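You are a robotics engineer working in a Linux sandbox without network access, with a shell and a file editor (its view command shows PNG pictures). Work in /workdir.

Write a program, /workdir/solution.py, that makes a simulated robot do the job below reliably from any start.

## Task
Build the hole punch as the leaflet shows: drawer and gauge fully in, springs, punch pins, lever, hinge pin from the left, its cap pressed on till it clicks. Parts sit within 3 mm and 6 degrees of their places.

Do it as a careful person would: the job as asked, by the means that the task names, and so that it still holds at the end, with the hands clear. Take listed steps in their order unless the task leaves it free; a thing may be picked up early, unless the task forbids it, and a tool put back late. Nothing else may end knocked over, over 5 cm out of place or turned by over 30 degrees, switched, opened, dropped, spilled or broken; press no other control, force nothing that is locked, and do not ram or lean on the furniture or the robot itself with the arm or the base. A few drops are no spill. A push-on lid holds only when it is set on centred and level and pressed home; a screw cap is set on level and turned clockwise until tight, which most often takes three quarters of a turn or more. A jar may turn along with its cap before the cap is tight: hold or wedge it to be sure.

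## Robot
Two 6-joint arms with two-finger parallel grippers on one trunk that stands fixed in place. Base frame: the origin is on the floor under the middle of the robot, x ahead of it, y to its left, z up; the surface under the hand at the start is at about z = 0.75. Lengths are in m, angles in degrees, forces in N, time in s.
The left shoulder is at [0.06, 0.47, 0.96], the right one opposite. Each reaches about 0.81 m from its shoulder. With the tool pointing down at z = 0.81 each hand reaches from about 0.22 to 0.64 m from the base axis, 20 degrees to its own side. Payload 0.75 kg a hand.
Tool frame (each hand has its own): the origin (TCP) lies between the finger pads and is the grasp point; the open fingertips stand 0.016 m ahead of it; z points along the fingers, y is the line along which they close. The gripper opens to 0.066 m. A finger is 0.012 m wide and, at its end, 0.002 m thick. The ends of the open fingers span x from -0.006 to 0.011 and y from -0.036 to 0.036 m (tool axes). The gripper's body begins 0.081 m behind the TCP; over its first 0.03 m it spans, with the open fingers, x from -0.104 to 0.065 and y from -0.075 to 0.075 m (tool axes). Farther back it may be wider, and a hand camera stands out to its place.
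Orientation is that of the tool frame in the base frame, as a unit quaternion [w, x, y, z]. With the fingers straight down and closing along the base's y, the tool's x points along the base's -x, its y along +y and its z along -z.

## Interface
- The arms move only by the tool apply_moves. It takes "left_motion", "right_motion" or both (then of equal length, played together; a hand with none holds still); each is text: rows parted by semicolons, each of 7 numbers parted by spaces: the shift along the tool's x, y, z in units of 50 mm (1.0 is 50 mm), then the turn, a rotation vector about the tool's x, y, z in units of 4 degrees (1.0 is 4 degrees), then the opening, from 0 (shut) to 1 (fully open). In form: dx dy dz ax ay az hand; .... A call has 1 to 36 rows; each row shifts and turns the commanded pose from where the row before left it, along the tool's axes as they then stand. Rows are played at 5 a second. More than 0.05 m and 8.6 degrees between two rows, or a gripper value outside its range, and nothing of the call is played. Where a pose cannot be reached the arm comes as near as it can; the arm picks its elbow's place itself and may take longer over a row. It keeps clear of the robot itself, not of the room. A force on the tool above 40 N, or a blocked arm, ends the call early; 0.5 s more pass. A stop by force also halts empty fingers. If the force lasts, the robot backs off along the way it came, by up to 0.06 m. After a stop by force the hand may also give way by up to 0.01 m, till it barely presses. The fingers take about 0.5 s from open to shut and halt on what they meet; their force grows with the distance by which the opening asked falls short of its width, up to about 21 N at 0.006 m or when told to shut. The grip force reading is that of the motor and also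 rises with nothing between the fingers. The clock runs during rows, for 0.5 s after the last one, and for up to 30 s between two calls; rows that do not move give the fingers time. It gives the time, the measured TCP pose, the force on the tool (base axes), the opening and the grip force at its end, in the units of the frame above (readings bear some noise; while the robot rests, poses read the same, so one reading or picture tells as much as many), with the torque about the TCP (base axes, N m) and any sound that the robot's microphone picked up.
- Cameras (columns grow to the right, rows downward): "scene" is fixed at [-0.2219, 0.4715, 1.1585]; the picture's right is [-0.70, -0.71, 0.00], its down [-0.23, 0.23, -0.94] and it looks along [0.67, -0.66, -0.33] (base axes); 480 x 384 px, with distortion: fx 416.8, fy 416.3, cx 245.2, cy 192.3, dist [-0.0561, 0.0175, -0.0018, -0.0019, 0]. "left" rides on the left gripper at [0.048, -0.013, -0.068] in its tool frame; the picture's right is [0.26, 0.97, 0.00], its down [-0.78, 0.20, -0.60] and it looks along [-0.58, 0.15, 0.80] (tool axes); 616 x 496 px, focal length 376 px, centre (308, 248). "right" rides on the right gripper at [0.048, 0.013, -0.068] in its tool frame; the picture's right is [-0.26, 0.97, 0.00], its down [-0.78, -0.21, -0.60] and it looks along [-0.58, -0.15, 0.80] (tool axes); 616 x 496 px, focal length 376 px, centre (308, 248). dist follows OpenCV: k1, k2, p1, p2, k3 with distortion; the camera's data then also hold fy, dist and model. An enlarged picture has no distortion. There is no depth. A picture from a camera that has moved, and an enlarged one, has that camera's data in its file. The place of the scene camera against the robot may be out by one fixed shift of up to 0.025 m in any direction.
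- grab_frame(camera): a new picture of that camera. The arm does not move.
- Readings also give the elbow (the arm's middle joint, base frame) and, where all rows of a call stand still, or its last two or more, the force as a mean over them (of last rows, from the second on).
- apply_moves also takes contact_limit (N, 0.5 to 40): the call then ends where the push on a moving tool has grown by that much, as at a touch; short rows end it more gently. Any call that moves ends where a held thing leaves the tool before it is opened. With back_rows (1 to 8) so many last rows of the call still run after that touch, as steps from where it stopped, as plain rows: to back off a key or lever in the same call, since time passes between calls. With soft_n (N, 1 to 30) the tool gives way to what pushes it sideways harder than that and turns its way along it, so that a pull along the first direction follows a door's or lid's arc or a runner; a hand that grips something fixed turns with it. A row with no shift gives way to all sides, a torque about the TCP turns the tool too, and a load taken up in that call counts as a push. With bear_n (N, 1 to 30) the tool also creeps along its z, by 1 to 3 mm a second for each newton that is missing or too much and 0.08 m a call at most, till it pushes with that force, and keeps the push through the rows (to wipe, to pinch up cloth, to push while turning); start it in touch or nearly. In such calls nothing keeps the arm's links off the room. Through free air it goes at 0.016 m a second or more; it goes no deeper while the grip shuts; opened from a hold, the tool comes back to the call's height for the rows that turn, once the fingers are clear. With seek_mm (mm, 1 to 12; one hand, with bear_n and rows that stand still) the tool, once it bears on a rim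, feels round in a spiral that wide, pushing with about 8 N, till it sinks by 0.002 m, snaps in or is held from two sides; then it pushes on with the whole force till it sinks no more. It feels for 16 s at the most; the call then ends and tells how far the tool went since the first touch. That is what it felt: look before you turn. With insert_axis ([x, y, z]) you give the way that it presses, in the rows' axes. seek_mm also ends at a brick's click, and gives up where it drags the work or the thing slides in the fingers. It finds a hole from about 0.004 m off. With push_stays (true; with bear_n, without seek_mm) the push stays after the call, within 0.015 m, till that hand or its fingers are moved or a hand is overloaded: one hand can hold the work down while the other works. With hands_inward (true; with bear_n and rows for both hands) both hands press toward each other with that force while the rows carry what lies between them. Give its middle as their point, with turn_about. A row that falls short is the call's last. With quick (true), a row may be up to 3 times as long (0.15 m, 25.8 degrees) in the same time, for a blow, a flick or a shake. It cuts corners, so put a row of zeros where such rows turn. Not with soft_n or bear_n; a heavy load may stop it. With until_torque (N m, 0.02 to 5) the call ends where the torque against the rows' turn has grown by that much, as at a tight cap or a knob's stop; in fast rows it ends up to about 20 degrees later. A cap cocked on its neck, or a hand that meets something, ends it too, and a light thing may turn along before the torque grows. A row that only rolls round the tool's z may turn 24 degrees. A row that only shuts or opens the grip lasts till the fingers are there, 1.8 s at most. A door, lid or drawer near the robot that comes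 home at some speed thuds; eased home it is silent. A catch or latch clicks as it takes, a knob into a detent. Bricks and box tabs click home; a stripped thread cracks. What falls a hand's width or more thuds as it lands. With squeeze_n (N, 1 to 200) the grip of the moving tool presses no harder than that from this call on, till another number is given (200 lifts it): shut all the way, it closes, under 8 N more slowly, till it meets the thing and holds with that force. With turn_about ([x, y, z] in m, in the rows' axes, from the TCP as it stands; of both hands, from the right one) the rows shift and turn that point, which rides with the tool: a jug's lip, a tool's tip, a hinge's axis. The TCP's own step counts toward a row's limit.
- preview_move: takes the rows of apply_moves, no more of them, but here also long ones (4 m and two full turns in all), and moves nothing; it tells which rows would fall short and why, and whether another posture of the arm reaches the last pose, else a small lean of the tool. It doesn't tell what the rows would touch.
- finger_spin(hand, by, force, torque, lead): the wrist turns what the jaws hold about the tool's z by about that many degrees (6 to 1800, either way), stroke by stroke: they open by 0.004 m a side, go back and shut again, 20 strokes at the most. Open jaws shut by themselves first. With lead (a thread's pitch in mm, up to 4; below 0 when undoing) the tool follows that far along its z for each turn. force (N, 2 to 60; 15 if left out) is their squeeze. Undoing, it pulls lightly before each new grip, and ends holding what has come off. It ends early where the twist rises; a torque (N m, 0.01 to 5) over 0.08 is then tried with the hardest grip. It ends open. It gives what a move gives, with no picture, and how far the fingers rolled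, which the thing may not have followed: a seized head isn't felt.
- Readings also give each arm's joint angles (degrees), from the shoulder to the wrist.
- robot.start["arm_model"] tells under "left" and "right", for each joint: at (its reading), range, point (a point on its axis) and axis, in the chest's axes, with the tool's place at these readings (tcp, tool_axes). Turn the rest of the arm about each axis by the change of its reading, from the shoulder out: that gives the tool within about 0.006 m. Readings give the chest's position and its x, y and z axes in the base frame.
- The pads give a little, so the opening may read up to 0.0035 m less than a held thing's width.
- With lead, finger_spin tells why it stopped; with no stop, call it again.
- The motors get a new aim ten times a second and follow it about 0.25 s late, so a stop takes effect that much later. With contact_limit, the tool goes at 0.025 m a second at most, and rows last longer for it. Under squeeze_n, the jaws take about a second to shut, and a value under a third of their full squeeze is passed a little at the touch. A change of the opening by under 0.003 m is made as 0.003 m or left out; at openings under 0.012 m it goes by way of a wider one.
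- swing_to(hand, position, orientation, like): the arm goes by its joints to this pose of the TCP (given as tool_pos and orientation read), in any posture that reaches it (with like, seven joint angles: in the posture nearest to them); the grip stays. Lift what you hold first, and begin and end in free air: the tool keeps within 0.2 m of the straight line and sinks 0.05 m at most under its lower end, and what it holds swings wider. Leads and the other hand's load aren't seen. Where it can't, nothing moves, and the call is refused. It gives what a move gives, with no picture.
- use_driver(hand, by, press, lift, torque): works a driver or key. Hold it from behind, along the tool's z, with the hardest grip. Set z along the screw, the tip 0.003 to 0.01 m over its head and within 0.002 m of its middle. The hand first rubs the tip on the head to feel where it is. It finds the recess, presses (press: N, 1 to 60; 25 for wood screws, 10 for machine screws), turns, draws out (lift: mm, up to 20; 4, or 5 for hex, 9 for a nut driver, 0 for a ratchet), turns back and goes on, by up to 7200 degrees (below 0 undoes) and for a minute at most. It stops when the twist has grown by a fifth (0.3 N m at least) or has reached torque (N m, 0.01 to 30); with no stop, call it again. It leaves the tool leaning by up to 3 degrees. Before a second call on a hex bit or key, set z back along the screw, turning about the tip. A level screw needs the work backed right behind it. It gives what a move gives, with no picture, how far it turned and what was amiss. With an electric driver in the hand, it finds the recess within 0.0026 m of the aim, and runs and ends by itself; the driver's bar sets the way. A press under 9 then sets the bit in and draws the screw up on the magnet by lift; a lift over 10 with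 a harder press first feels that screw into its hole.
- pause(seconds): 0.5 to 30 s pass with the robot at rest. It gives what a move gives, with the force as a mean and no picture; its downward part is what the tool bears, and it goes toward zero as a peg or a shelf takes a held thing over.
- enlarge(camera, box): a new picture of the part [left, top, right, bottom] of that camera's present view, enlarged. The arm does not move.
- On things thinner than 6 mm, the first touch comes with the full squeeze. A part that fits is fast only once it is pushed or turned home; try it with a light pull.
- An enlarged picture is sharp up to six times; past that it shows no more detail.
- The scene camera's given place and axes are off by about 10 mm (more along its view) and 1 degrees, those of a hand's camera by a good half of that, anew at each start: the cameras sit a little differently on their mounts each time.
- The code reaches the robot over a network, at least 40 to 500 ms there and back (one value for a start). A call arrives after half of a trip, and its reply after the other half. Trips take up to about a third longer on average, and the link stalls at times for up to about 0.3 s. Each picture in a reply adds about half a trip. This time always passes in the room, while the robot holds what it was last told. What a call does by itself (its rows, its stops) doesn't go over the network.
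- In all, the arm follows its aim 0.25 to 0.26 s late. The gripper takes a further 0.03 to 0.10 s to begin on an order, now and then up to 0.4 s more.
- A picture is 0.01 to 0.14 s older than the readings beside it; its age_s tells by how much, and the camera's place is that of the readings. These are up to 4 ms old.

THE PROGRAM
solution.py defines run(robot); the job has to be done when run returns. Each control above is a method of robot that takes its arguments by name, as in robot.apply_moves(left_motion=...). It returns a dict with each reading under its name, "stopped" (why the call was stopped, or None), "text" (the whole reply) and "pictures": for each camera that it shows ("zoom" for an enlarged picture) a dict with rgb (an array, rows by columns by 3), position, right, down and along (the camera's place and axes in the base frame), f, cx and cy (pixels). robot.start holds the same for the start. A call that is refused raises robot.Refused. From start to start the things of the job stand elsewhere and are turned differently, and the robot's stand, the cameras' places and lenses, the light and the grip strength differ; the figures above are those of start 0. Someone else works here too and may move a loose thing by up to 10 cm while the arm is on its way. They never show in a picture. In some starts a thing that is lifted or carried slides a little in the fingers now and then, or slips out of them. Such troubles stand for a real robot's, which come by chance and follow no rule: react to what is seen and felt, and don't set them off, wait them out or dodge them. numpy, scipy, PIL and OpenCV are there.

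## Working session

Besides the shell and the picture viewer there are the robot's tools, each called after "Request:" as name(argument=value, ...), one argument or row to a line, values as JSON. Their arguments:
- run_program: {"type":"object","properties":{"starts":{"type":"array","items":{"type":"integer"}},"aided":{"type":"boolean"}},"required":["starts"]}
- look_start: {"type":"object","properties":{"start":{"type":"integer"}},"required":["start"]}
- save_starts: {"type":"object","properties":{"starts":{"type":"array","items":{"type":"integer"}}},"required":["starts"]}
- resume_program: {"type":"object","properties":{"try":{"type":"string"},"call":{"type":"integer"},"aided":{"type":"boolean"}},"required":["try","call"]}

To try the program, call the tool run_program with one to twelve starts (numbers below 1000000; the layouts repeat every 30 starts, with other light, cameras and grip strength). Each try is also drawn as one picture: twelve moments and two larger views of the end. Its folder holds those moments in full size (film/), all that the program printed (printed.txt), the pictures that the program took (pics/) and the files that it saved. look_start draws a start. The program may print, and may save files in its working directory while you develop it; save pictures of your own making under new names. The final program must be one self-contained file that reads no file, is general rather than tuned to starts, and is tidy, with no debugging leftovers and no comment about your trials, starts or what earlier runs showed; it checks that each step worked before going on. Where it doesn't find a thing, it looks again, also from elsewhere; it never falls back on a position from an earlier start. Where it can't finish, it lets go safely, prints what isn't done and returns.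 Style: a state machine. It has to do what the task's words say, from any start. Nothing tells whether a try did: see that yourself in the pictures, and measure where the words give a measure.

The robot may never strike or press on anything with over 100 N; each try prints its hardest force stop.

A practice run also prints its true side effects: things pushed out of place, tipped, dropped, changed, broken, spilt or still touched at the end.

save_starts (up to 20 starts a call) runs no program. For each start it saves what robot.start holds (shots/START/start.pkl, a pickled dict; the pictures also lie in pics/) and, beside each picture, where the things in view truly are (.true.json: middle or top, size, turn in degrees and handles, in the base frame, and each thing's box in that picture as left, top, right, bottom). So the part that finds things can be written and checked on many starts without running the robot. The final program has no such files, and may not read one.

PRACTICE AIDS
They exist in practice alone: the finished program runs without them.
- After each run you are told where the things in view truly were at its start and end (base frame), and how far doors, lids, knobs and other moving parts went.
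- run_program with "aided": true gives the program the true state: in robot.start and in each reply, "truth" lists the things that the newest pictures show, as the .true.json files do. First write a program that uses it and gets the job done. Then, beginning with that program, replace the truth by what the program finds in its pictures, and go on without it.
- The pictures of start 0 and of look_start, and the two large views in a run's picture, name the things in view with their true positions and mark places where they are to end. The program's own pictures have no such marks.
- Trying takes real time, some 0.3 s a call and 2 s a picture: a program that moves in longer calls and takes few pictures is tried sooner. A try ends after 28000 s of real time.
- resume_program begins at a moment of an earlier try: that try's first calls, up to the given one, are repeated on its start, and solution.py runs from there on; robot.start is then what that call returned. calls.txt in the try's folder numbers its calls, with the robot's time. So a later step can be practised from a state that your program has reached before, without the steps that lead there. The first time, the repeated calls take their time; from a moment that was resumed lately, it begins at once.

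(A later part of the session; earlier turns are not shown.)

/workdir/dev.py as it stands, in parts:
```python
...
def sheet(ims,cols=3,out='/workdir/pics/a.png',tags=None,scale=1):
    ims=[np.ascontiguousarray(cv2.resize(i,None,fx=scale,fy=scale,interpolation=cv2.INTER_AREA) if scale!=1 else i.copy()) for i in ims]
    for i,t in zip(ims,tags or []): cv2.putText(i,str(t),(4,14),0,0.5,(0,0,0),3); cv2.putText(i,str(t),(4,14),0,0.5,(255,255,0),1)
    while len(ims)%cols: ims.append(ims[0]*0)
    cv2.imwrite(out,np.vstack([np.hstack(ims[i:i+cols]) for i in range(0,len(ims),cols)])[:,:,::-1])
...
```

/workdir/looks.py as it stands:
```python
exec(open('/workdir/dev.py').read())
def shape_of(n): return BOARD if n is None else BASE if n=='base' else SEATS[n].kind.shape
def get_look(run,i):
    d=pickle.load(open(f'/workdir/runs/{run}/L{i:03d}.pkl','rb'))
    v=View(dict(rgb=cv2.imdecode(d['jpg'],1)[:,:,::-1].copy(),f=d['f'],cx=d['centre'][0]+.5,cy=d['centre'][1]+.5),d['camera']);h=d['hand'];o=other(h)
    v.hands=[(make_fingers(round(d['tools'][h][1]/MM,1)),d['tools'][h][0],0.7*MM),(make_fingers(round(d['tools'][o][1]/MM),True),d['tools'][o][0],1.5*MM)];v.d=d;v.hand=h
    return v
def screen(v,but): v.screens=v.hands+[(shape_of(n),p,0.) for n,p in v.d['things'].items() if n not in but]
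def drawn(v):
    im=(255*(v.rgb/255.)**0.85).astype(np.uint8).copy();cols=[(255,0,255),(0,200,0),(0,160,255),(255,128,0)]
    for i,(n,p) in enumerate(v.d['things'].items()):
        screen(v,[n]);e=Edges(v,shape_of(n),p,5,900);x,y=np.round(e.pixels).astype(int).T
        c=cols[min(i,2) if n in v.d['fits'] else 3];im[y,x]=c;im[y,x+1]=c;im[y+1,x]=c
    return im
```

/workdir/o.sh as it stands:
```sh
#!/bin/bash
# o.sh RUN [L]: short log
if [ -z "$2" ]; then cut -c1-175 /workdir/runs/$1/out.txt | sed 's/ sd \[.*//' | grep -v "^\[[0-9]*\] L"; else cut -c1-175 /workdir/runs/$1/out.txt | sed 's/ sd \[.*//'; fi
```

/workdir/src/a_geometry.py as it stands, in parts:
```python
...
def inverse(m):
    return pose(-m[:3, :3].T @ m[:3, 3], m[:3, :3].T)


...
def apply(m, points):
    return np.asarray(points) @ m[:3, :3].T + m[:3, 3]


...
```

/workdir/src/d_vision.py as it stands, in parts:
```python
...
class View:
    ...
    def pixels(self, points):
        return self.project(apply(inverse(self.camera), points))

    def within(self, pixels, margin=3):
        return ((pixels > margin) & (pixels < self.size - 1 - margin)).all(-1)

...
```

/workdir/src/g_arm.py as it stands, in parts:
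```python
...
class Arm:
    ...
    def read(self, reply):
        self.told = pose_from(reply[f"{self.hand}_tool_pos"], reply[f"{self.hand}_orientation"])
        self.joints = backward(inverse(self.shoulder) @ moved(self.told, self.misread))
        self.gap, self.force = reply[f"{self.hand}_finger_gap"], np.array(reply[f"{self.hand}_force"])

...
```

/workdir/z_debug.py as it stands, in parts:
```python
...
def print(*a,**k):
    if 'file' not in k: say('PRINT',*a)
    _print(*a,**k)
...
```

```bash
cd /workdir; ./o.sh 036_start5 L | sed -n '/pick left spring/,$p' | cut -c1-150 | head -70
```

```text
[187] ==== S21 pick left spring ('right', 28) cpu 97 t 483.7
[189] L76 right z1.0 board:0.90/307(0.7,0.1d) left spring:0.73/49(2.9,0.3d)
[190] L77 right z3.3 board:0.81/29(0.1,0.0d) left spring:0.73/157(0.5,0.1d)
[192] L78 right z3.0 board:0.46/60(0.4,0.1d) left spring:0.70/153(0.3,0.6d)
[201] L79 right z2.8 board:0.64/120(0.4,0.3d) left spring:0.69/148(5.5,4.1d)
[201] picked left spring right 28 gap 11.9 slip [ 4.73 -0.16 -0.69  0.05  4.13  0.14]
[201] ==== S22 insert left spring ('right', 28) cpu 98 t 514.1
[202] watch left True [ 98.82 245.14 286.7 ]
[203] L80 left z1.0 board:0.75/57(0.5,0.2d)
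[207] L81 left z1.0 board:0.59/74(0.4,0.0d)
[208] L82 left z4.5 board:0.55/208(0.6,0.2d)
[209] L83 right z1.0 board:0.84/247(0.6,0.2d) base:0.69/490(0.4,0.1d) left spring:0.67/53(1.0,0.1d)
[210] L84 right z1.9 board:0.92/88(0.0,0.0d) base:0.69/431(0.1,0.1d) left spring:0.54/96(0.3,0.1d)
[210]    F r look short 16.1 aside [2.4 1.3] rot [0.1 0.  0.7] F [ 1.  -0.2 -0.1] base [ 0.22 -0.9 ] 0.6
[211]    F r slide 8.7 short 9.3 aside [-2.3 -0.8] rot [-0.1  0.4 -0.1] F [-0.9 -2.  -1.4]
[212] L85 left z4.7 board:0.55/214(0.3,0.0d)
[213] L86 right z2.0 board:0.91/96(0.1,0.0d) base:0.71/401(0.1,0.0d) left spring:0.61/96(0.4,0.2d)
[213]    F r look short 9.4 aside [-1.2 -0.4] rot [0.  0.2 0.1] F [-0.9 -2.  -1.4] base [ 0.2  -0.85] 0.6
[214]    F r peck 0.3 short 1.4 aside [ 0.  -0.5] rot [-0.2 -0.2 -0.1] F [-2.2 -1.8  8.8]
[215] L87 left z4.9 board:0.57/210(0.2,0.0d)
[216] L88 right z2.0 board:0.93/92(0.2,0.0d) base:0.72/333(0.1,0.1d) left spring:0.65/77(0.1,0.1d)
[216]    F r look short 1.5 aside [-0.1 -0.1] rot [-0.1 -0.2 -0.1] F [-2.2 -1.8  8.8] base [ 0.24 -0.86] 0.6
[218] ==== S23 check left spring ('right', 28) cpu 104 t 559.7
[219] L89 right z1.0 board:0.86/298(0.2,0.1d) base:0.69/490(0.2,0.0d) left spring:0.55/46(1.4,0.2d)
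[220] L90 right z3.6 board:0.97/18(0.0,0.0d) base:0.68/490(0.1,0.0d) left spring:0.40/153!(0.0,0.0d)
[221] watch right True [-146.02   96.79  136.49]
[222] L91 right z1.0 board:0.81/361(0.5,0.1d) base:0.74/490(0.1,0.1d) left spring:0.52/28(0.9,0.2d)
[223] L92 right z5.0 board:0.87/237(0.1,0.0d) base:0.70/490(0.3,0.1d) left spring:0.49/130(1.3,2.3d)
[225] watch left True [-52.13 197.35 131.6 ]
[226] L93 left z1.0 board:0.88/352(0.8,0.1d) base:0.72/490(0.2,0.1d) left spring:0.48/33(0.0,0.1d)
[227] L94 left z5.0 board:0.79/93(0.1,0.1d) base:0.73/490(0.2,0.1d) left spring:0.36/134!(0.0,0.0d)
[227] examine left spring False [-1.36  1.23  2.24]
[228] L95 left z1.0 board:0.88/350(0.1,0.0d) base:0.74/490(0.1,0.0d) left spring:0.51/33(1.1,1.8d)
[229] L96 left z5.0 board:0.80/94(0.0,0.0d) base:0.73/490(0.1,0.0d) left spring:0.34/132!(0.0,0.0d)
[229] watch left True [-52.09 195.6  132.12]
[230] L97 left z1.0 board:0.87/349(0.1,0.0d) base:0.73/490(0.1,0.0d) left spring:0.45/33(0.1,1.2d)
[231] L98 left z5.0 board:0.80/90(0.0,0.0d) base:0.72/490(0.0,0.0d) left spring:0.33/133!(0.0,0.0d)
[233] watch right True [-78.23 -89.9  163.6 ]
[234] L99 right z1.0 board:0.88/254(0.4,0.1d) base:0.68/490(0.3,0.1d) left spring:0.32/32!(0.0,0.0d)
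[235] L100 right z5.0 board:0.99/28(0.0,0.0d) base:0.62/490(0.2,0.1d) left spring:0.36/132!(0.0,0.0d)
[235] examine left spring False [-0.96  0.78  2.9 ]
[235] PRINT Trouble in check: the left spring is not on the base
[235] ==== S24 recover left spring ('right', 28) cpu 109 t 589.7
[240] L101 left z1.0 board:0.98/337(0.8,0.2d) base:0.78/410(0.3,0.1d)
[242] ==== S25 choose left spring ('right', 28) cpu 109 t 618.6
[242] ==== S26 locate left spring ('right', 28) cpu 109 t 618.6
[244] L102 right z1.0 board:0.91/490(0.3,0.2d) base:0.67/435(0.1,0.0d)
[246] L103 right z1.0 board:0.92/490(0.6,0.1d) base:0.69/438(0.1,0.0d)
[248] L104 right z1.0 board:0.95/437(0.5,0.1d) base:0.71/291(0.2,0.0d)
[248] find left spring False cpu 116
[250] L105 left z1.0 board:0.89/301(0.3,0.0d)
[253] L106 left z1.0 board:0.94/239(0.1,0.0d) base:0.46/146(0.3,0.0d)
[255] L107 left z1.0 board:0.96/296(0.1,0.1d) base:0.67/125(0.2,0.1d)
[255] find left spring [147.61 303.22   6.27] [ 65.18  71.93 -65.07] cpu 126
[255] ==== S27 choose left spring ('right', 28) cpu 126 t 655.5
[255] ==== S28 relay left spring None cpu 126 t 655.5
[255] stopover left spring None
[255] PRINT Trouble in relay: there is no way to take the left spring
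[255] ==== S29 recover left spring None cpu 126 t 655.5
[259] L108 left z1.0 board:0.98/339(0.8,0.2d) base:0.80/406(0.2,0.1d)
[261] ==== S30 choose left spring None cpu 126 t 690.0
[261] ==== S31 locate left spring None cpu 126 t 690.0
[263] L109 left z1.0 board:0.91/418(0.6,0.1d) base:0.71/96(0.2,0.1d)
[265] L110 left z1.0 board:0.86/363(0.5,0.1d) base:0.62/74(0.4,0.1d)
[267] L111 left z1.0 board:0.92/419(0.2,0.1d) base:0.73/102(0.1,0.1d)
[267] find left spring False cpu 130
[269] L112 left z1.0 board:0.91/321(0.5,0.1d) base:0.72/243(0.4,0.1d)
[271] L113 left z1.0 board:0.86/352(0.4,0.0d) base:0.68/85(0.2,0.0d)
[273] L114 left z1.0 board:0.77/490(0.7,0.1d) base:0.77/238(0.3,0.1d)
[273] find left spring False cpu 139
```

```bash
cd /workdir; python3 - <<'P'
exec(open('/workdir/looks.py').read())
L=[('036_start5',i) for i in(77,79,82,90,92,94)]+[('036_start0',43),('036_start0',58),('036_start23',46)]
sheet([drawn(get_look(*a)) for a in L],3,tags=L,scale=0.95)
P
./o.sh 036_start5 | sed -n '/pick gauge/,/pick left spring/p' | grep -v "slide\|look" | cut -c1-170; grep -E "^(11[3-5]|11[6-9]|12[0-2]) " runs/036_start23/track.txt | cut -c1-170
```

```text
[127] ==== S15 pick gauge ('left', 20) cpu 86 t 340.8
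[138] picked gauge left 20 gap 9.9 slip [ 0.8   0.72 -2.33 -0.12 -1.55 -0.53]
[138] ==== S16 insert gauge ('left', 20) cpu 87 t 366.3
[139] TEXT right hand out of reach, approached as far as the arm can: row 18 (row 18: the arm would meet the robot's body; short by 0.011 m and 2.0 degrees)
[140] watch right False [-268.01   93.52  100.88]
[147]    F l peck 95.5 short 96.9 aside [ 1.1 -0.5] rot [-0.3  0.2  0.1] F [-5.3 10.6  2.7]
[156] ==== S17 check gauge ('left', 20) cpu 90 t 413.8
[160] watch left True [-50.09 200.9  186.  ]
[164] watch right True [-88.71  61.87 187.72]
[166] examine gauge True [80.48  5.47  3.08]
[166] check gauge push [80.48  5.47  3.08] [-80.14   1.71  -4.52] [ 0.29 -2.95 -0.86] base [0.45 0.39 0.3 ] [-0.05 -0.01  0.12]
[166] ==== S18 push gauge ('left', 20) cpu 94 t 436.2
[177] pushed gauge left 32 0.5 base [ 0.11 -0.79  0.3 ] [-0.05 -0.    0.49]
[178] ==== S19 check gauge ('left', 20) cpu 94 t 467.0
[181] watch left True [-10.26 146.82 195.29]
[185] watch right True [-76.37  49.25 205.24]
[187] examine gauge True [-0.1   0.36  0.95]
[187] check gauge choose [-0.1   0.36  0.95] [0.11 0.11 0.39] [ 0.93 -0.12 -0.1 ] base [ 0.23 -0.91  0.32] [-0.04 -0.01  0.6 ]
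[187] ==== S20 choose gauge ('left', 20) cpu 96 t 483.7
[187] ==== S21 pick left spring ('right', 28) cpu 97 t 483.7
114 r 27 [100  58  50 -53  86 106] res [ 0.26 -1.18 -0.23 -0.54  0.96 -0.04] mm [-1.29  0.82 14.61] F [-1.3 -6.6  9.5]
116 l 9 [-48   0 138 -11  33  52] res [-0.2   0.03  0.07  0.04 -0.09 -0.53] mm [-0.89 -0.36 -0.4 ] F [-0.2 -1.2 -2.3]
117 r 27 [ 16 -16 115  -3  82  -3] res [ 0.08  0.09 -0.05 -0.15  0.01  0.28] mm [ 0.32 -0.08 -0.15] F [-2.  -1.  -1.7]
118 r 26 [ 55  16  92  12  46 147] res [ 0.25  0.58 -0.46 -0.06  0.01  0.28] mm [-0.57  2.87 -2.27] F [ 1.6  3.2 -0.1]
120 r 26 [ 16 -16 115  -3  82  -4] res [ 0.04  0.36  0.02 -0.14 -0.15 -0.1 ] mm [ 0.89 -0.07 -1.72] F [-1.2  0.5  0.2]
122 r 27 [100  58  49 -53  86 106] res [-0.07 -0.09 -0.12  0.2  -0.1  -0.17] mm [0.1  0.6  0.81] F [  2.1 -10.6   0.5]
```

View /workdir/pics/a.png

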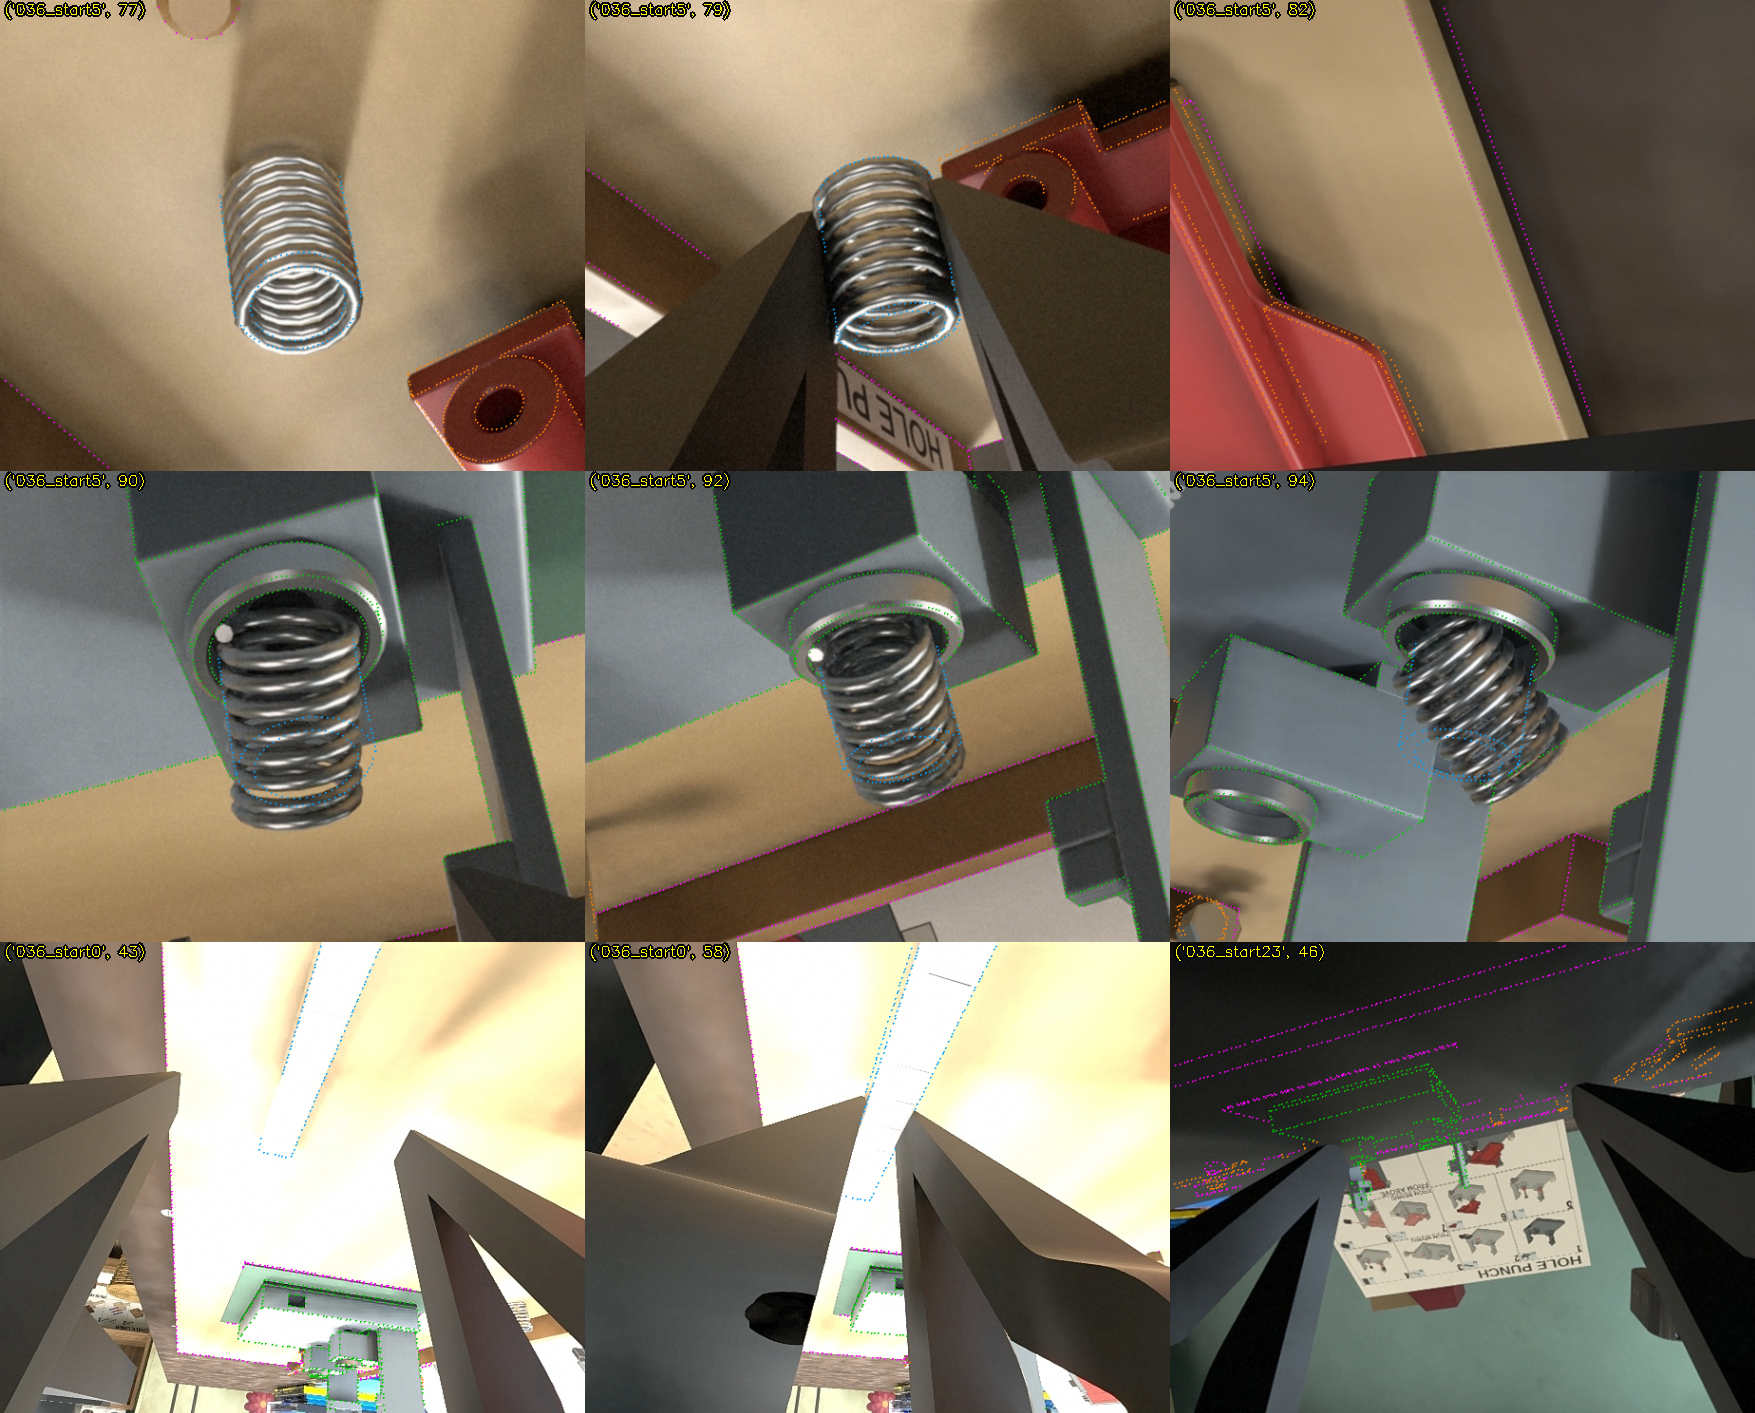

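```bash
cd /workdir; ./o.sh 036_start18 | grep -v "slide\|look\|====\|watch\|force\|examine\|find" | cut -c1-140; ./o.sh 036_start5 | sed -n '/S03/,/pick gauge/p' | grep -v "slide\|look\|watch" | cut -c1-150; python3 - <<'P'
exec(open('/workdir/looks.py').read())
L=[('034_start1',i) for i in(1,2,4,5)]+[('036_start23',i) for i in (46,57)]
ims=[]
for a in L:
    v=get_look(*a);im=(255*(v.rgb/255.)**0.6).astype(np.uint8).copy();off=np.array([.325,-.05 if '034' in a[0] else 0,.762])
    for x,z,c in((.19,.75,(255,0,0)),(.19,.80,(0,255,0)),(.19,.84,(0,128,255)),(.15,.84,(255,255,0))):
        P=np.array([[x,y,z] for y in np.arange(-.6,.6,.005)])-off;px=v.pixels(P);ok=v.within(px)&(apply(inverse(v.camera),P)[:,2]>0)
        for p in px[ok].astype(int): im[p[1],p[0]]=c;im[p[1]+1,p[0]]=c
    ims.append(im);print(a,v.camera[:3,3]+off)
sheet(ims,3,tags=L)
P
```

```text
[11] fingers right True [-6.33 -0.81  3.09  0.47  0.1  -0.16]
[12] board right True
[30] fingers left True [ 5.61  2.89  4.06  0.26  0.26 -0.32]
[31] board left True
[51] picked drawer right 20 gap 29.8 slip [-0.84  0.27 -0.09  0.51 -0.21 -0.2 ]
[64]    F r peck 114.5 short 118.8 aside [1.5 0.8] rot [-0.1  0.6  0. ] F [-11.4 -12.1   5. ]
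[65]    F r peck 114.5 short 117.4 aside [0.8 0.4] rot [0.1 0.4 0. ] F [ -9.5 -10.9   4.3]
[66]    F r peck 114.5 short 115.9 aside [-0.7  0.2] rot [-0.  0. -0.] F [-8.6 -9.8  2.2]
[80] check drawer push [84.87  3.26  1.76] [-84.64  -0.26  -2.71] [ 0.36 -1.72 -0.06] base [0.28 0.18 0.18] [ 0.   -0.   -0.05]
[91] pushed drawer right 32 1.6 base [ 0.29 -0.    0.19] [ 0.02 -0.01 -0.06]
[97] check drawer choose [-0.27  0.6   0.69] [ 0.34 -0.39 -0.4 ] [-0.36 -0.49 -0.33] base [ 0.34 -0.03  0.23] [-0.01  0.   -0.04]
[108] picked gauge left 20 gap 10.1 slip [ 1.19 -0.11 -5.17 -0.39 -3.16  0.08]
[119]    F l peck 95.5 short 95.9 aside [ 0.4 -1.2] rot [-0.  -0.  -0.2] F [-7.4  7.7  2.4]
[131] check gauge push [76.84  6.45  4.46] [-76.68  -4.27  -3.37] [ 1.44 -1.68  3.87] base [0.32 0.21 0.32] [0.03 0.01 0.02]
[140] pushed gauge left 32 0.4 base [-0.06  0.02  0.32] [0.03 0.   0.01]
[145] check gauge choose [0.08 0.52 1.14] [-0.07  0.3  -0.2 ] [-1.12 -0.09 -0.17] base [-0.05 -0.04  0.33] [ 0.02 -0.01  0.13]
[156] picked left spring left 20 gap 11.8 slip [-0.04 -0.68 -0.55 -1.33 -1.46 -0.48]
[166]    F l peck 0.3 short 5.9 aside [2.2 1.2] rot [ 0.4 -0.7  0. ] F [-1.3  0.5  8.6]
[167]    F l peck 0.3 short 5.9 aside [-0.7 -0.6] rot [ 0.1 -0.4  0.1] F [ 1.6 -3.2 10.4]
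[168]    F l peck 0.3 short 5.9 aside [-0.6 -0.9] rot [ 0.2 -0.4 -0.1] F [-1.2 -0.9  9.2]
[169]    F l peck 0.3 short 5.7 aside [1. 1.] rot [ 0.3 -0.4  0.1] F [-4.3  3.5  8.6]
[175]    F l peck 0.3 short 5.7 aside [0.9 1.2] rot [ 0.2 -0.4  0.1] F [-2.3  3.1  8.2]
[176]    F l peck 0.3 short 5.8 aside [-0.5 -0.4] rot [ 0.1 -0.1 -0.1] F [-0.8 -1.8 11. ]
[177]    F l peck 0.3 short 5.7 aside [1.1 0.8] rot [ 0.2 -0.7  0. ] F [-0.5  0.2  8.1]
[178]    F l peck 0.3 short 1.8 aside [-1.2 -0. ] rot [ 0.3 -0.4  0.2] F [-3.   3.3  5.9]
[195] check left spring choose [-0.02  0.81  2.17] [-0.33 -0.5  -0.02] [-0.24 -2.16 -0.31] base [ 0.74 -0.43  0.4 ] [ 0.02 -0.02 -0.03]
[207] picked right spring left 20 gap 11.5 slip [ 0.49  0.2  -0.34  0.94 -1.88 -0.58]
[219]    F l peck 0.3 short 0.6 aside [0.4 0.3] rot [-0.1  0.  -0.2] F [ 0.8 -0.1  3.2]
[228] check right spring choose [-1.12  1.    1.53] [-1.11  0.52 -1.12] [ -0.01   1.54 -27.78] base [ 0.48 -0.35  0.41] [-0.01 -0.01 -0.03]
[242] picked left pin right 36 gap 12.7 slip [-0.    0.   -0.88 -0.15 -1.42  0.49]
[254]    F r peck 30.0 short 30.2 aside [ 1.5 -0.1] rot [ 0.1 -0.3 -0.3] F [2.2 2.8 3.8]
[263]    F r peck 12.0 short 10.7 aside [-0.4  0.6] rot [0.1 0.2 0. ] F [-4.  -5.3  2.7]
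[275] check left pin choose [0.74 0.32 0.97] [ 0.16 -0.29  0.74] [ 0.36 -0.95 59.63] base [ 0.53 -0.41  0.43] [0.02 0.01 0.05]
[286] picked right pin right -52 gap 12.7 slip [-0.57 -0.07 -0.24 -0.29 -0.35 -0.32]
[298]    F r peck 30.0 short 31.5 aside [-0.3 -1. ] rot [ 0.2 -0.   0.1] F [-0.3  0.1  3.3]
[304]    F r peck 12.0 short 16.3 aside [ 0.3 -2.7] rot [ 0.5  0.4 -0.1] F [-1.5 -3.3  5.5]
[305]    F r peck 12.0 short 14.7 aside [-0.1  0.1] rot [0.2 0.3 0. ] F [-3.2 -7.1  5.9]
[306]    F r peck 12.0 short 14.0 aside [ 0.5 -0.6] rot [0.2 0.3 0. ] F [-0.6 -0.8  3.6]
[318] check right pin choose [0.53 0.11 1.04] [-0.08 -0.13  0.53] [   0.59    1.39 -164.24] base [ 0.65 -0.31  0.42] [ 0.01  0.03 -0.1 ]
[329] picked lever left 12 gap 49.4 slip [ 1.43 -0.02 -0.41  0.04 -0.32 -0.15]
[340]    F l peck 15.3 short 19.6 aside [1.7 2.4] rot [ 0.5 -0.4 -0.2] F [ 1.5 -1.1  5.5]
[341]    F l peck 15.3 short 16.1 aside [-0.4  0.7] rot [ 0.1 -0.  -0. ] F [ 1.  -1.7  2.9]
[347]    F l peck 1.0 short 1.4 aside [0.7 0.5] rot [ 0.1 -0.   0. ] F [ 2.4 -1.7  2.7]
[355] check lever choose [-0.69  0.59  0.74] [ 0.05 -0.3  -0.19] [-0.11 -0.64  0.36] base [ 0.23 -0.5   0.43] [0.02 0.1  0.01]
[355] stopover hinge pin ('[-100.    -60.01    6.02] [  1.32   1.32 -89.99]', 'right', 0)
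[367] picked hinge pin right 0 gap 3.6 slip [ 0.47 -0.18  0.68  0.37  0.71  0.11]
[386] picked hinge pin left 20 gap 11.0 slip [-1.53  0.01 -0.62 -0.13  0.22 -0.11]
[398]    F l peck 120.0 short 118.5 aside [-0. -0.] rot [-0.1 -0.   0.3] F [-8.4  4.1  1.1]
[401]    F l peck 115.5 short 114.6 aside [ 0.6 -0.4] rot [-0.1  0.   0.1] F [-9.4  4.9  0. ]
[407]    F l peck 12.0 short 13.8 aside [ 0.6 -0.3] rot [-0.2  0.1  0. ] F [-11.1   8.7   1.6]
[419] check hinge pin choose [1.72 0.54 0.16] [-1.72 -0.12 -0.5 ] [ 8.25 -0.14  0.08] base [ 0.85 -0.61  0.41] [ 0.01  0.13 -0.31]
[430] picked cap right 20 gap 11.5 slip [ 0.41 -0.02  0.5  -0.23  0.03  0.  ]
[442] pushed hinge pin left 80 -0.7 base [ 0.88 -0.4   0.41] [ 0.01  0.14 -0.48]
[445]    F r peck 7.5 short 9.3 aside [0.3 0.2] rot [-0.2  0.3 -0.2] F [-11.9 -12.5   0. ]
[461] check cap press [1.17 1.35 0.97] [-1.17 -0.42 -1.  ] [ 0.51 -0.96  0.09] base [ 0.93 -0.65  0.44] [ 0.01  0.13 -0.44]
[466] pushed hinge pin left 80 -0.2 base [ 1.02 -0.69  0.44] [ 0.01  0.13 -0.49]
[471] pushed cap right 80 0.7 base [ 1.14 -1.09  0.44] [ 0.01  0.13 -0.13]
[490] TEXT heard: snap
[501] check cap choose [-0.12  0.38  0.54] [ 0.12 -0.2  -0.14] [ 0.28 -0.49  0.22] base [ 1.81 -1.02  0.42] [ 0.02  0.14 -0.62]
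[503] check drawer choose [-0.51  2.69  5.29] [ 1.14  0.54 -1.06] [ 1.65 -5.03  0.07] base [ 1.8  -1.01  0.42] [ 0.03  0.13 -0.66]
[508] check gauge choose [-0.14  0.79  1.61] [ 0.2  -0.68 -0.3 ] [-1.32 -0.52  0.76] base [ 1.73 -0.96  0.41] [ 0.03  0.12 -0.64]
[511] PRINT The hole punch is built.
[511] END cpu 133 t 890.6
[42] ==== S03 pick drawer ('right', 12) cpu 70 t 138.4
[53] picked drawer right 12 gap 29.9 slip [ 0.41 -0.25  0.64 -0.37  0.08  0.08]
[53] ==== S04 insert drawer ('right', 12) cpu 71 t 159.8
[56] STOPPED stopped in row 5 (right hand): the held thing left the tool; the commanded pose is now the measured one
[56] TEXT stopped in row 5 (right hand): the held thing left the tool; the commanded pose is now the measured one
[57] PRINT Trouble in insert: the right hand was stopped on its way: stopped in row 5 (right hand): the held thing left the tool; the commanded pose i
[57] ==== S05 recover drawer ('right', 12) cpu 71 t 170.2
[64] ==== S06 choose drawer ('right', 12) cpu 72 t 199.3
[64] ==== S07 locate drawer ('right', 12) cpu 72 t 199.3
[70] find drawer [ -65.1  -276.12    1.19] [-0.12  1.87 46.3 ] cpu 77
[70] ==== S08 choose drawer ('right', 12) cpu 77 t 213.1
[70] ==== S09 pick drawer ('right', 12) cpu 77 t 213.1
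[82] picked drawer right 12 gap 29.9 slip [-0.35 -0.06  0.12 -0.04  0.54 -0.06]
[82] ==== S10 insert drawer ('right', 12) cpu 78 t 246.5
[93]    F r peck 114.5 short 114.3 aside [-0.  -0.3] rot [ 0.2 -0.1  0.1] F [-5.4 -5.5  1.6]
[100] ==== S11 check drawer ('right', 12) cpu 81 t 281.5
[106] examine drawer True [85.04  3.08  1.68]
[106] check drawer push [85.04  3.08  1.68] [-84.83  -0.43  -2.53] [ 0.41 -1.62  0.01] base [0.14 0.13 0.29] [-0.03  0.01 -0.17]
[106] ==== S12 push drawer ('right', 12) cpu 82 t 291.1
[117] pushed drawer right 32 1.8 base [0.12 0.34 0.29] [-0.02  0.01  0.19]
[118] ==== S13 check drawer ('right', 12) cpu 84 t 318.6
[127] examine drawer True [0.   0.59 0.25]
[127] check drawer choose [0.   0.59 0.25] [ 0.03 -0.54  0.16] [ 0.04 -0.21  0.13] base [0.1  0.52 0.3 ] [-0.03  0.01  0.06]
[127] ==== S14 choose drawer ('right', 12) cpu 86 t 340.8
[127] ==== S15 pick gauge ('left', 20) cpu 86 t 340.8
('034_start1', 1) [ 0.226 -0.34   1.06 ]
('034_start1', 2) [ 0.226 -0.274  1.059]
('034_start1', 4) [ 0.308 -0.167  1.06 ]
('034_start1', 5) [ 0.233 -0.265  1.025]
('036_start23', 46) [0.031 0.105 0.858]
('036_start23', 57) [0.029 0.108 0.86 ]
```

View /workdir/pics/a.png

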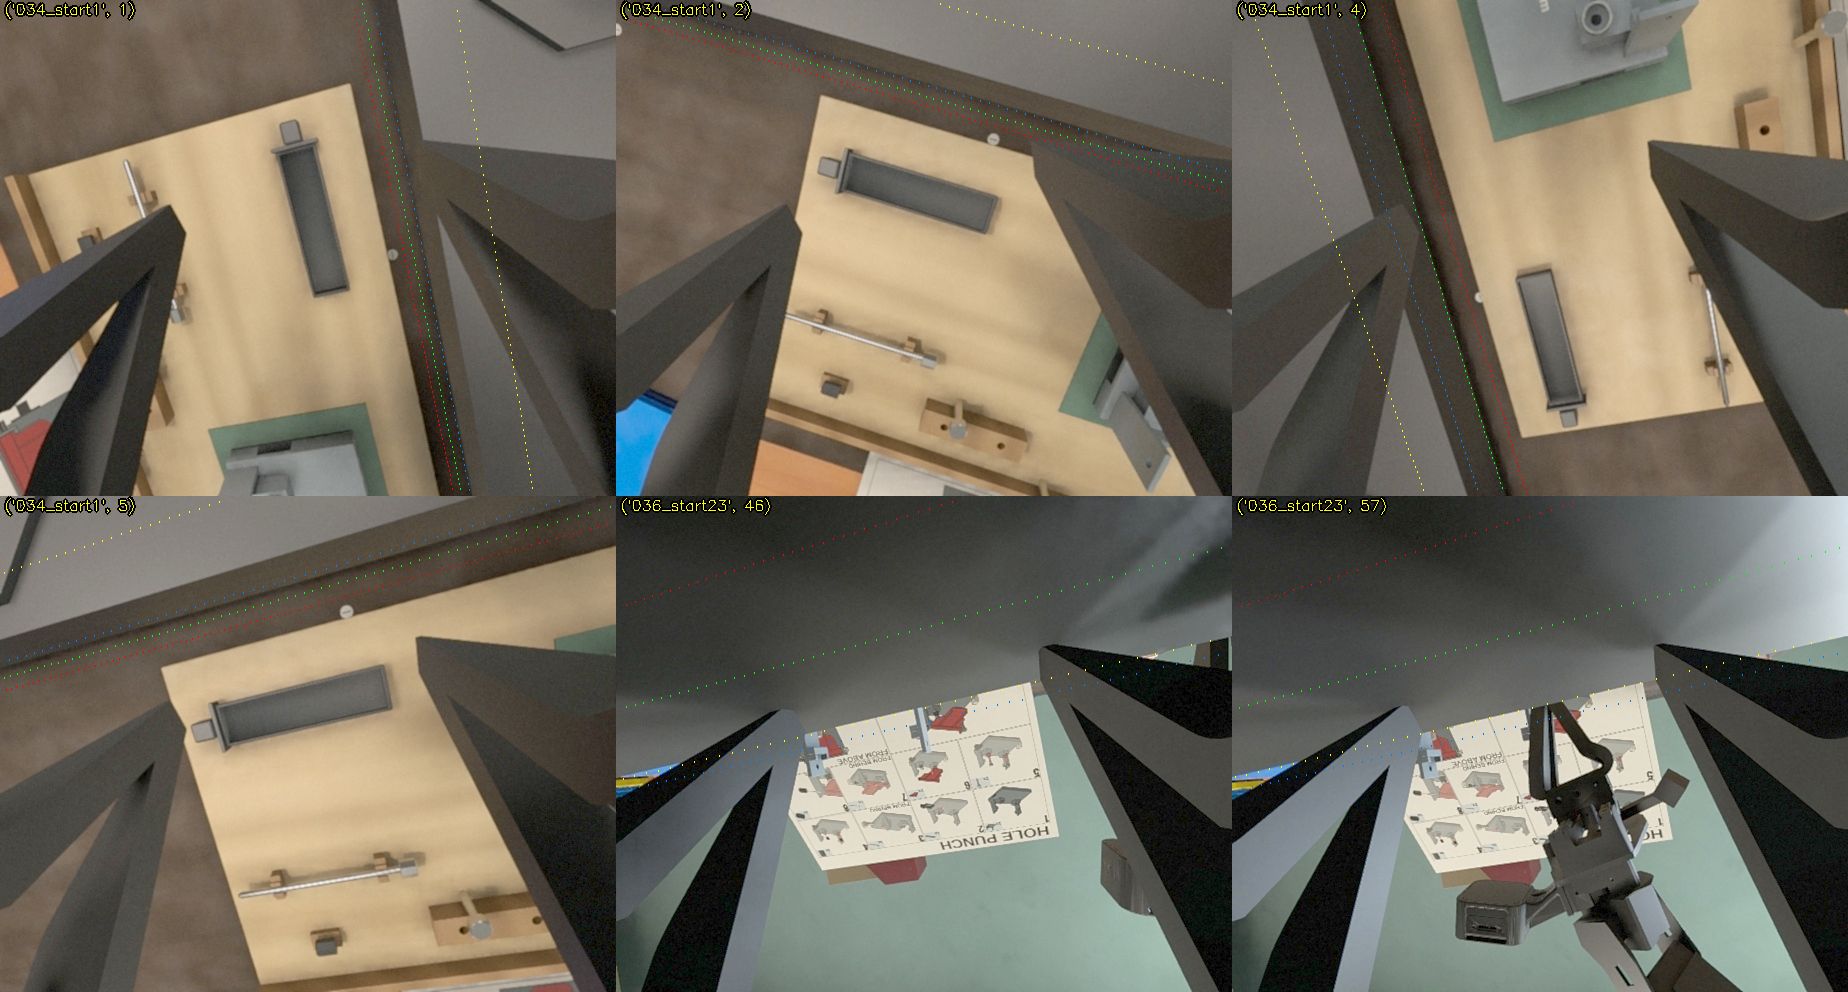

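```bash
cd /workdir; ./o.sh 036_start18 L | sed -n '/insert left spring/,/pick right spring/p' | cut -c1-140 | head -48
```

```text
[156] ==== S16 insert left spring ('left', 20) cpu 83 t 323.1
[156] watch right True [-253.72   41.42   79.86]
[157] L68 right z1.0 board:0.74/490(0.1,0.0d) base:0.74/300(0.1,0.0d)
[159] L69 right z1.0 board:0.75/490(0.1,0.0d) base:0.72/289(0.1,0.0d) left spring:0.81/8!(0.0,0.0d)
[160] L70 right z5.0 board:0.69/134(0.0,0.0d) base:0.78/357(0.1,0.0d) left spring:0.86/33(2.9,0.4d)
[161] L71 left z1.0 board:0.93/101(1.5,0.4d) base:0.73/465(1.1,0.3d) left spring:0.61/76(0.0,0.6d)
[162] L72 left z1.5 board:0.98/113(0.0,0.0d) base:0.78/475(0.2,0.1d) left spring:0.58/103(0.0,0.2d)
[162]    F l look short 17.3 aside [-2.2 -0.3] rot [ 0.2 -0.8  0.6] F [-2.5  2.2 -2.3] base [ 0.05 -0.03] 0.1
[163]    F l slide 8.7 short 9.0 aside [1.1 0.6] rot [ 0.3 -0.3  0.2] F [ 5.5 -4.9 -1.2]
[164] L73 right z5.0 board:0.68/133(0.1,0.0d) base:0.79/382(0.1,0.0d) left spring:0.43/34(0.6,0.0d)
[165] L74 left z1.5 board:0.98/114(0.3,0.1d) base:0.75/442(0.4,0.1d) left spring:0.59/104(0.0,0.1d)
[165]    F l look short 8.7 aside [1.2 0.2] rot [ 0.3 -0.5  0.4] F [ 5.5 -4.9 -1.2] base [ 0.11 -0.05] 0.1
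[166]    F l peck 0.3 short 5.9 aside [2.2 1.2] rot [ 0.4 -0.7  0. ] F [-1.3  0.5  8.6]
[167]    F l peck 0.3 short 5.9 aside [-0.7 -0.6] rot [ 0.1 -0.4  0.1] F [ 1.6 -3.2 10.4]
[168]    F l peck 0.3 short 5.9 aside [-0.6 -0.9] rot [ 0.2 -0.4 -0.1] F [-1.2 -0.9  9.2]
[169]    F l peck 0.3 short 5.7 aside [1. 1.] rot [ 0.3 -0.4  0.1] F [-4.3  3.5  8.6]
[170] L75 right z5.0 board:0.71/150(0.1,0.0d) base:0.79/412(0.3,0.1d) left spring:0.45/36(0.2,0.0d)
[171] L76 left z1.5 board:0.99/114(0.0,0.0d) base:0.78/396(0.3,0.1d) left spring:0.55/101(0.0,0.1d)
[171]    F l look short 5.8 aside [0.9 1.2] rot [ 0.2 -0.6 -0. ] F [-4.3  3.5  8.6] base [ 0.17 -0.26] 0.0
[172]    F l slide 8.7 short 8.8 aside [-0.5  0.1] rot [ 0.  -0.1 -0. ] F [-0.2 -0.2 -1.2]
[173] L77 right z5.0 board:0.68/138(0.1,0.0d) base:0.78/389(0.1,0.0d) left spring:0.40/36(0.4,0.0d)
[174] L78 left z1.5 board:0.99/111(0.1,0.0d) base:0.77/419(0.4,0.0d) left spring:0.54/101(0.0,0.1d)
[174]    F l look short 8.8 aside [-0.5 -0.1] rot [-0.  -0.1 -0.2] F [-0.2 -0.2 -1.2] base [ 0.1  -0.27] 0.0
[175]    F l peck 0.3 short 5.7 aside [0.9 1.2] rot [ 0.2 -0.4  0.1] F [-2.3  3.1  8.2]
[176]    F l peck 0.3 short 5.8 aside [-0.5 -0.4] rot [ 0.1 -0.1 -0.1] F [-0.8 -1.8 11. ]
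[177]    F l peck 0.3 short 5.7 aside [1.1 0.8] rot [ 0.2 -0.7  0. ] F [-0.5  0.2  8.1]
[178]    F l peck 0.3 short 1.8 aside [-1.2 -0. ] rot [ 0.3 -0.4  0.2] F [-3.   3.3  5.9]
[179] L79 right z5.0 board:0.74/165(0.1,0.0d) base:0.79/351(0.2,0.1d) left spring:0.34/48!(0.0,0.0d)
[180] L80 left z1.5 board:0.99/112(0.1,0.0d) base:0.76/334(0.2,0.1d) left spring:0.62/84(0.0,0.2d)
[180]    F l look short 1.9 aside [-1.6  0. ] rot [ 0.1 -0.4 -0.1] F [-3.   3.3  5.9] base [ 0.32 -0.37] -0.0
[181]    F l slide 0.3 short 2.1 aside [-1.9  0.2] rot [-0.1  0.2 -0.1] F [-8.1  8.   0.6]
[182] L81 right z5.0 board:0.74/168(0.1,0.0d) base:0.79/352(0.1,0.0d) left spring:0.00/14!(0.0,0.0d)
[183] L82 left z1.5 board:0.99/112(0.2,0.0d) base:0.77/331(0.2,0.0d) left spring:0.60/85(0.0,0.1d)
[183]    F l look short 2.1 aside [-1.7  0.1] rot [-0.1  0.1 -0.2] F [-8.1  8.   0.6] base [ 0.35 -0.34] -0.0
[184]    F l slide -0.7 short 2.0 aside [-1.2  0.8] rot [-0.   0.1  0.2] F [-0.5 -0.5  4.5]
[185] L83 right z5.0 board:0.74/161(0.1,0.0d) base:0.80/362(0.2,0.0d) left spring:0.00/14!(0.0,0.0d)
[186] L84 left z1.5 board:0.99/114(0.1,0.0d) base:0.76/313(0.1,0.0d) left spring:0.60/85(0.0,0.1d)
[186]    F l look short 1.9 aside [-1.5  0.5] rot [-0.1 -0.   0.1] F [-0.5 -0.5  4.5] base [ 0.36 -0.46] -0.0
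[187]    F l slide -1.7 short 2.0 aside [-1.3  0.7] rot [-0.1 -0.1  0. ] F [-4.7  5.3  2.1]
[188] L85 right z5.0 board:0.74/163(0.1,0.0d) base:0.80/359(0.1,0.0d) left spring:0.00/14!(0.0,0.0d)
[189] L86 left z1.5 board:0.99/114(0.0,0.0d) base:0.74/320(0.1,0.0d) left spring:0.60/85(0.0,0.1d)
[189]    F l look short 2.0 aside [-1.5  0.6] rot [-0.1 -0.2 -0.2] F [-4.7  5.3  2.1] base [ 0.47 -0.49] -0.1
[191] ==== S17 check left spring ('left', 20) cpu 87 t 373.9
[192] L87 left z1.0 board:0.97/126(0.2,0.1d) base:0.76/490(0.2,0.1d) left spring:0.70/56(0.6,1.3d)
[193] L88 left z3.1 board:0.99/26(0.1,0.0d) base:0.72/490(0.1,0.1d) left spring:0.65/152(0.8,1.3d)
[194] L89 right z1.0 board:0.74/490(0.1,0.0d) base:0.74/289(0.1,0.0d) left spring:0.66/19(0.7,0.1d)
[195] L90 right z5.0 board:0.76/167(0.0,0.0d) base:0.79/461(0.0,0.0d) left spring:0.52/90(0.4,0.4d)
[195] examine left spring True [-0.02  0.81  2.17]
```

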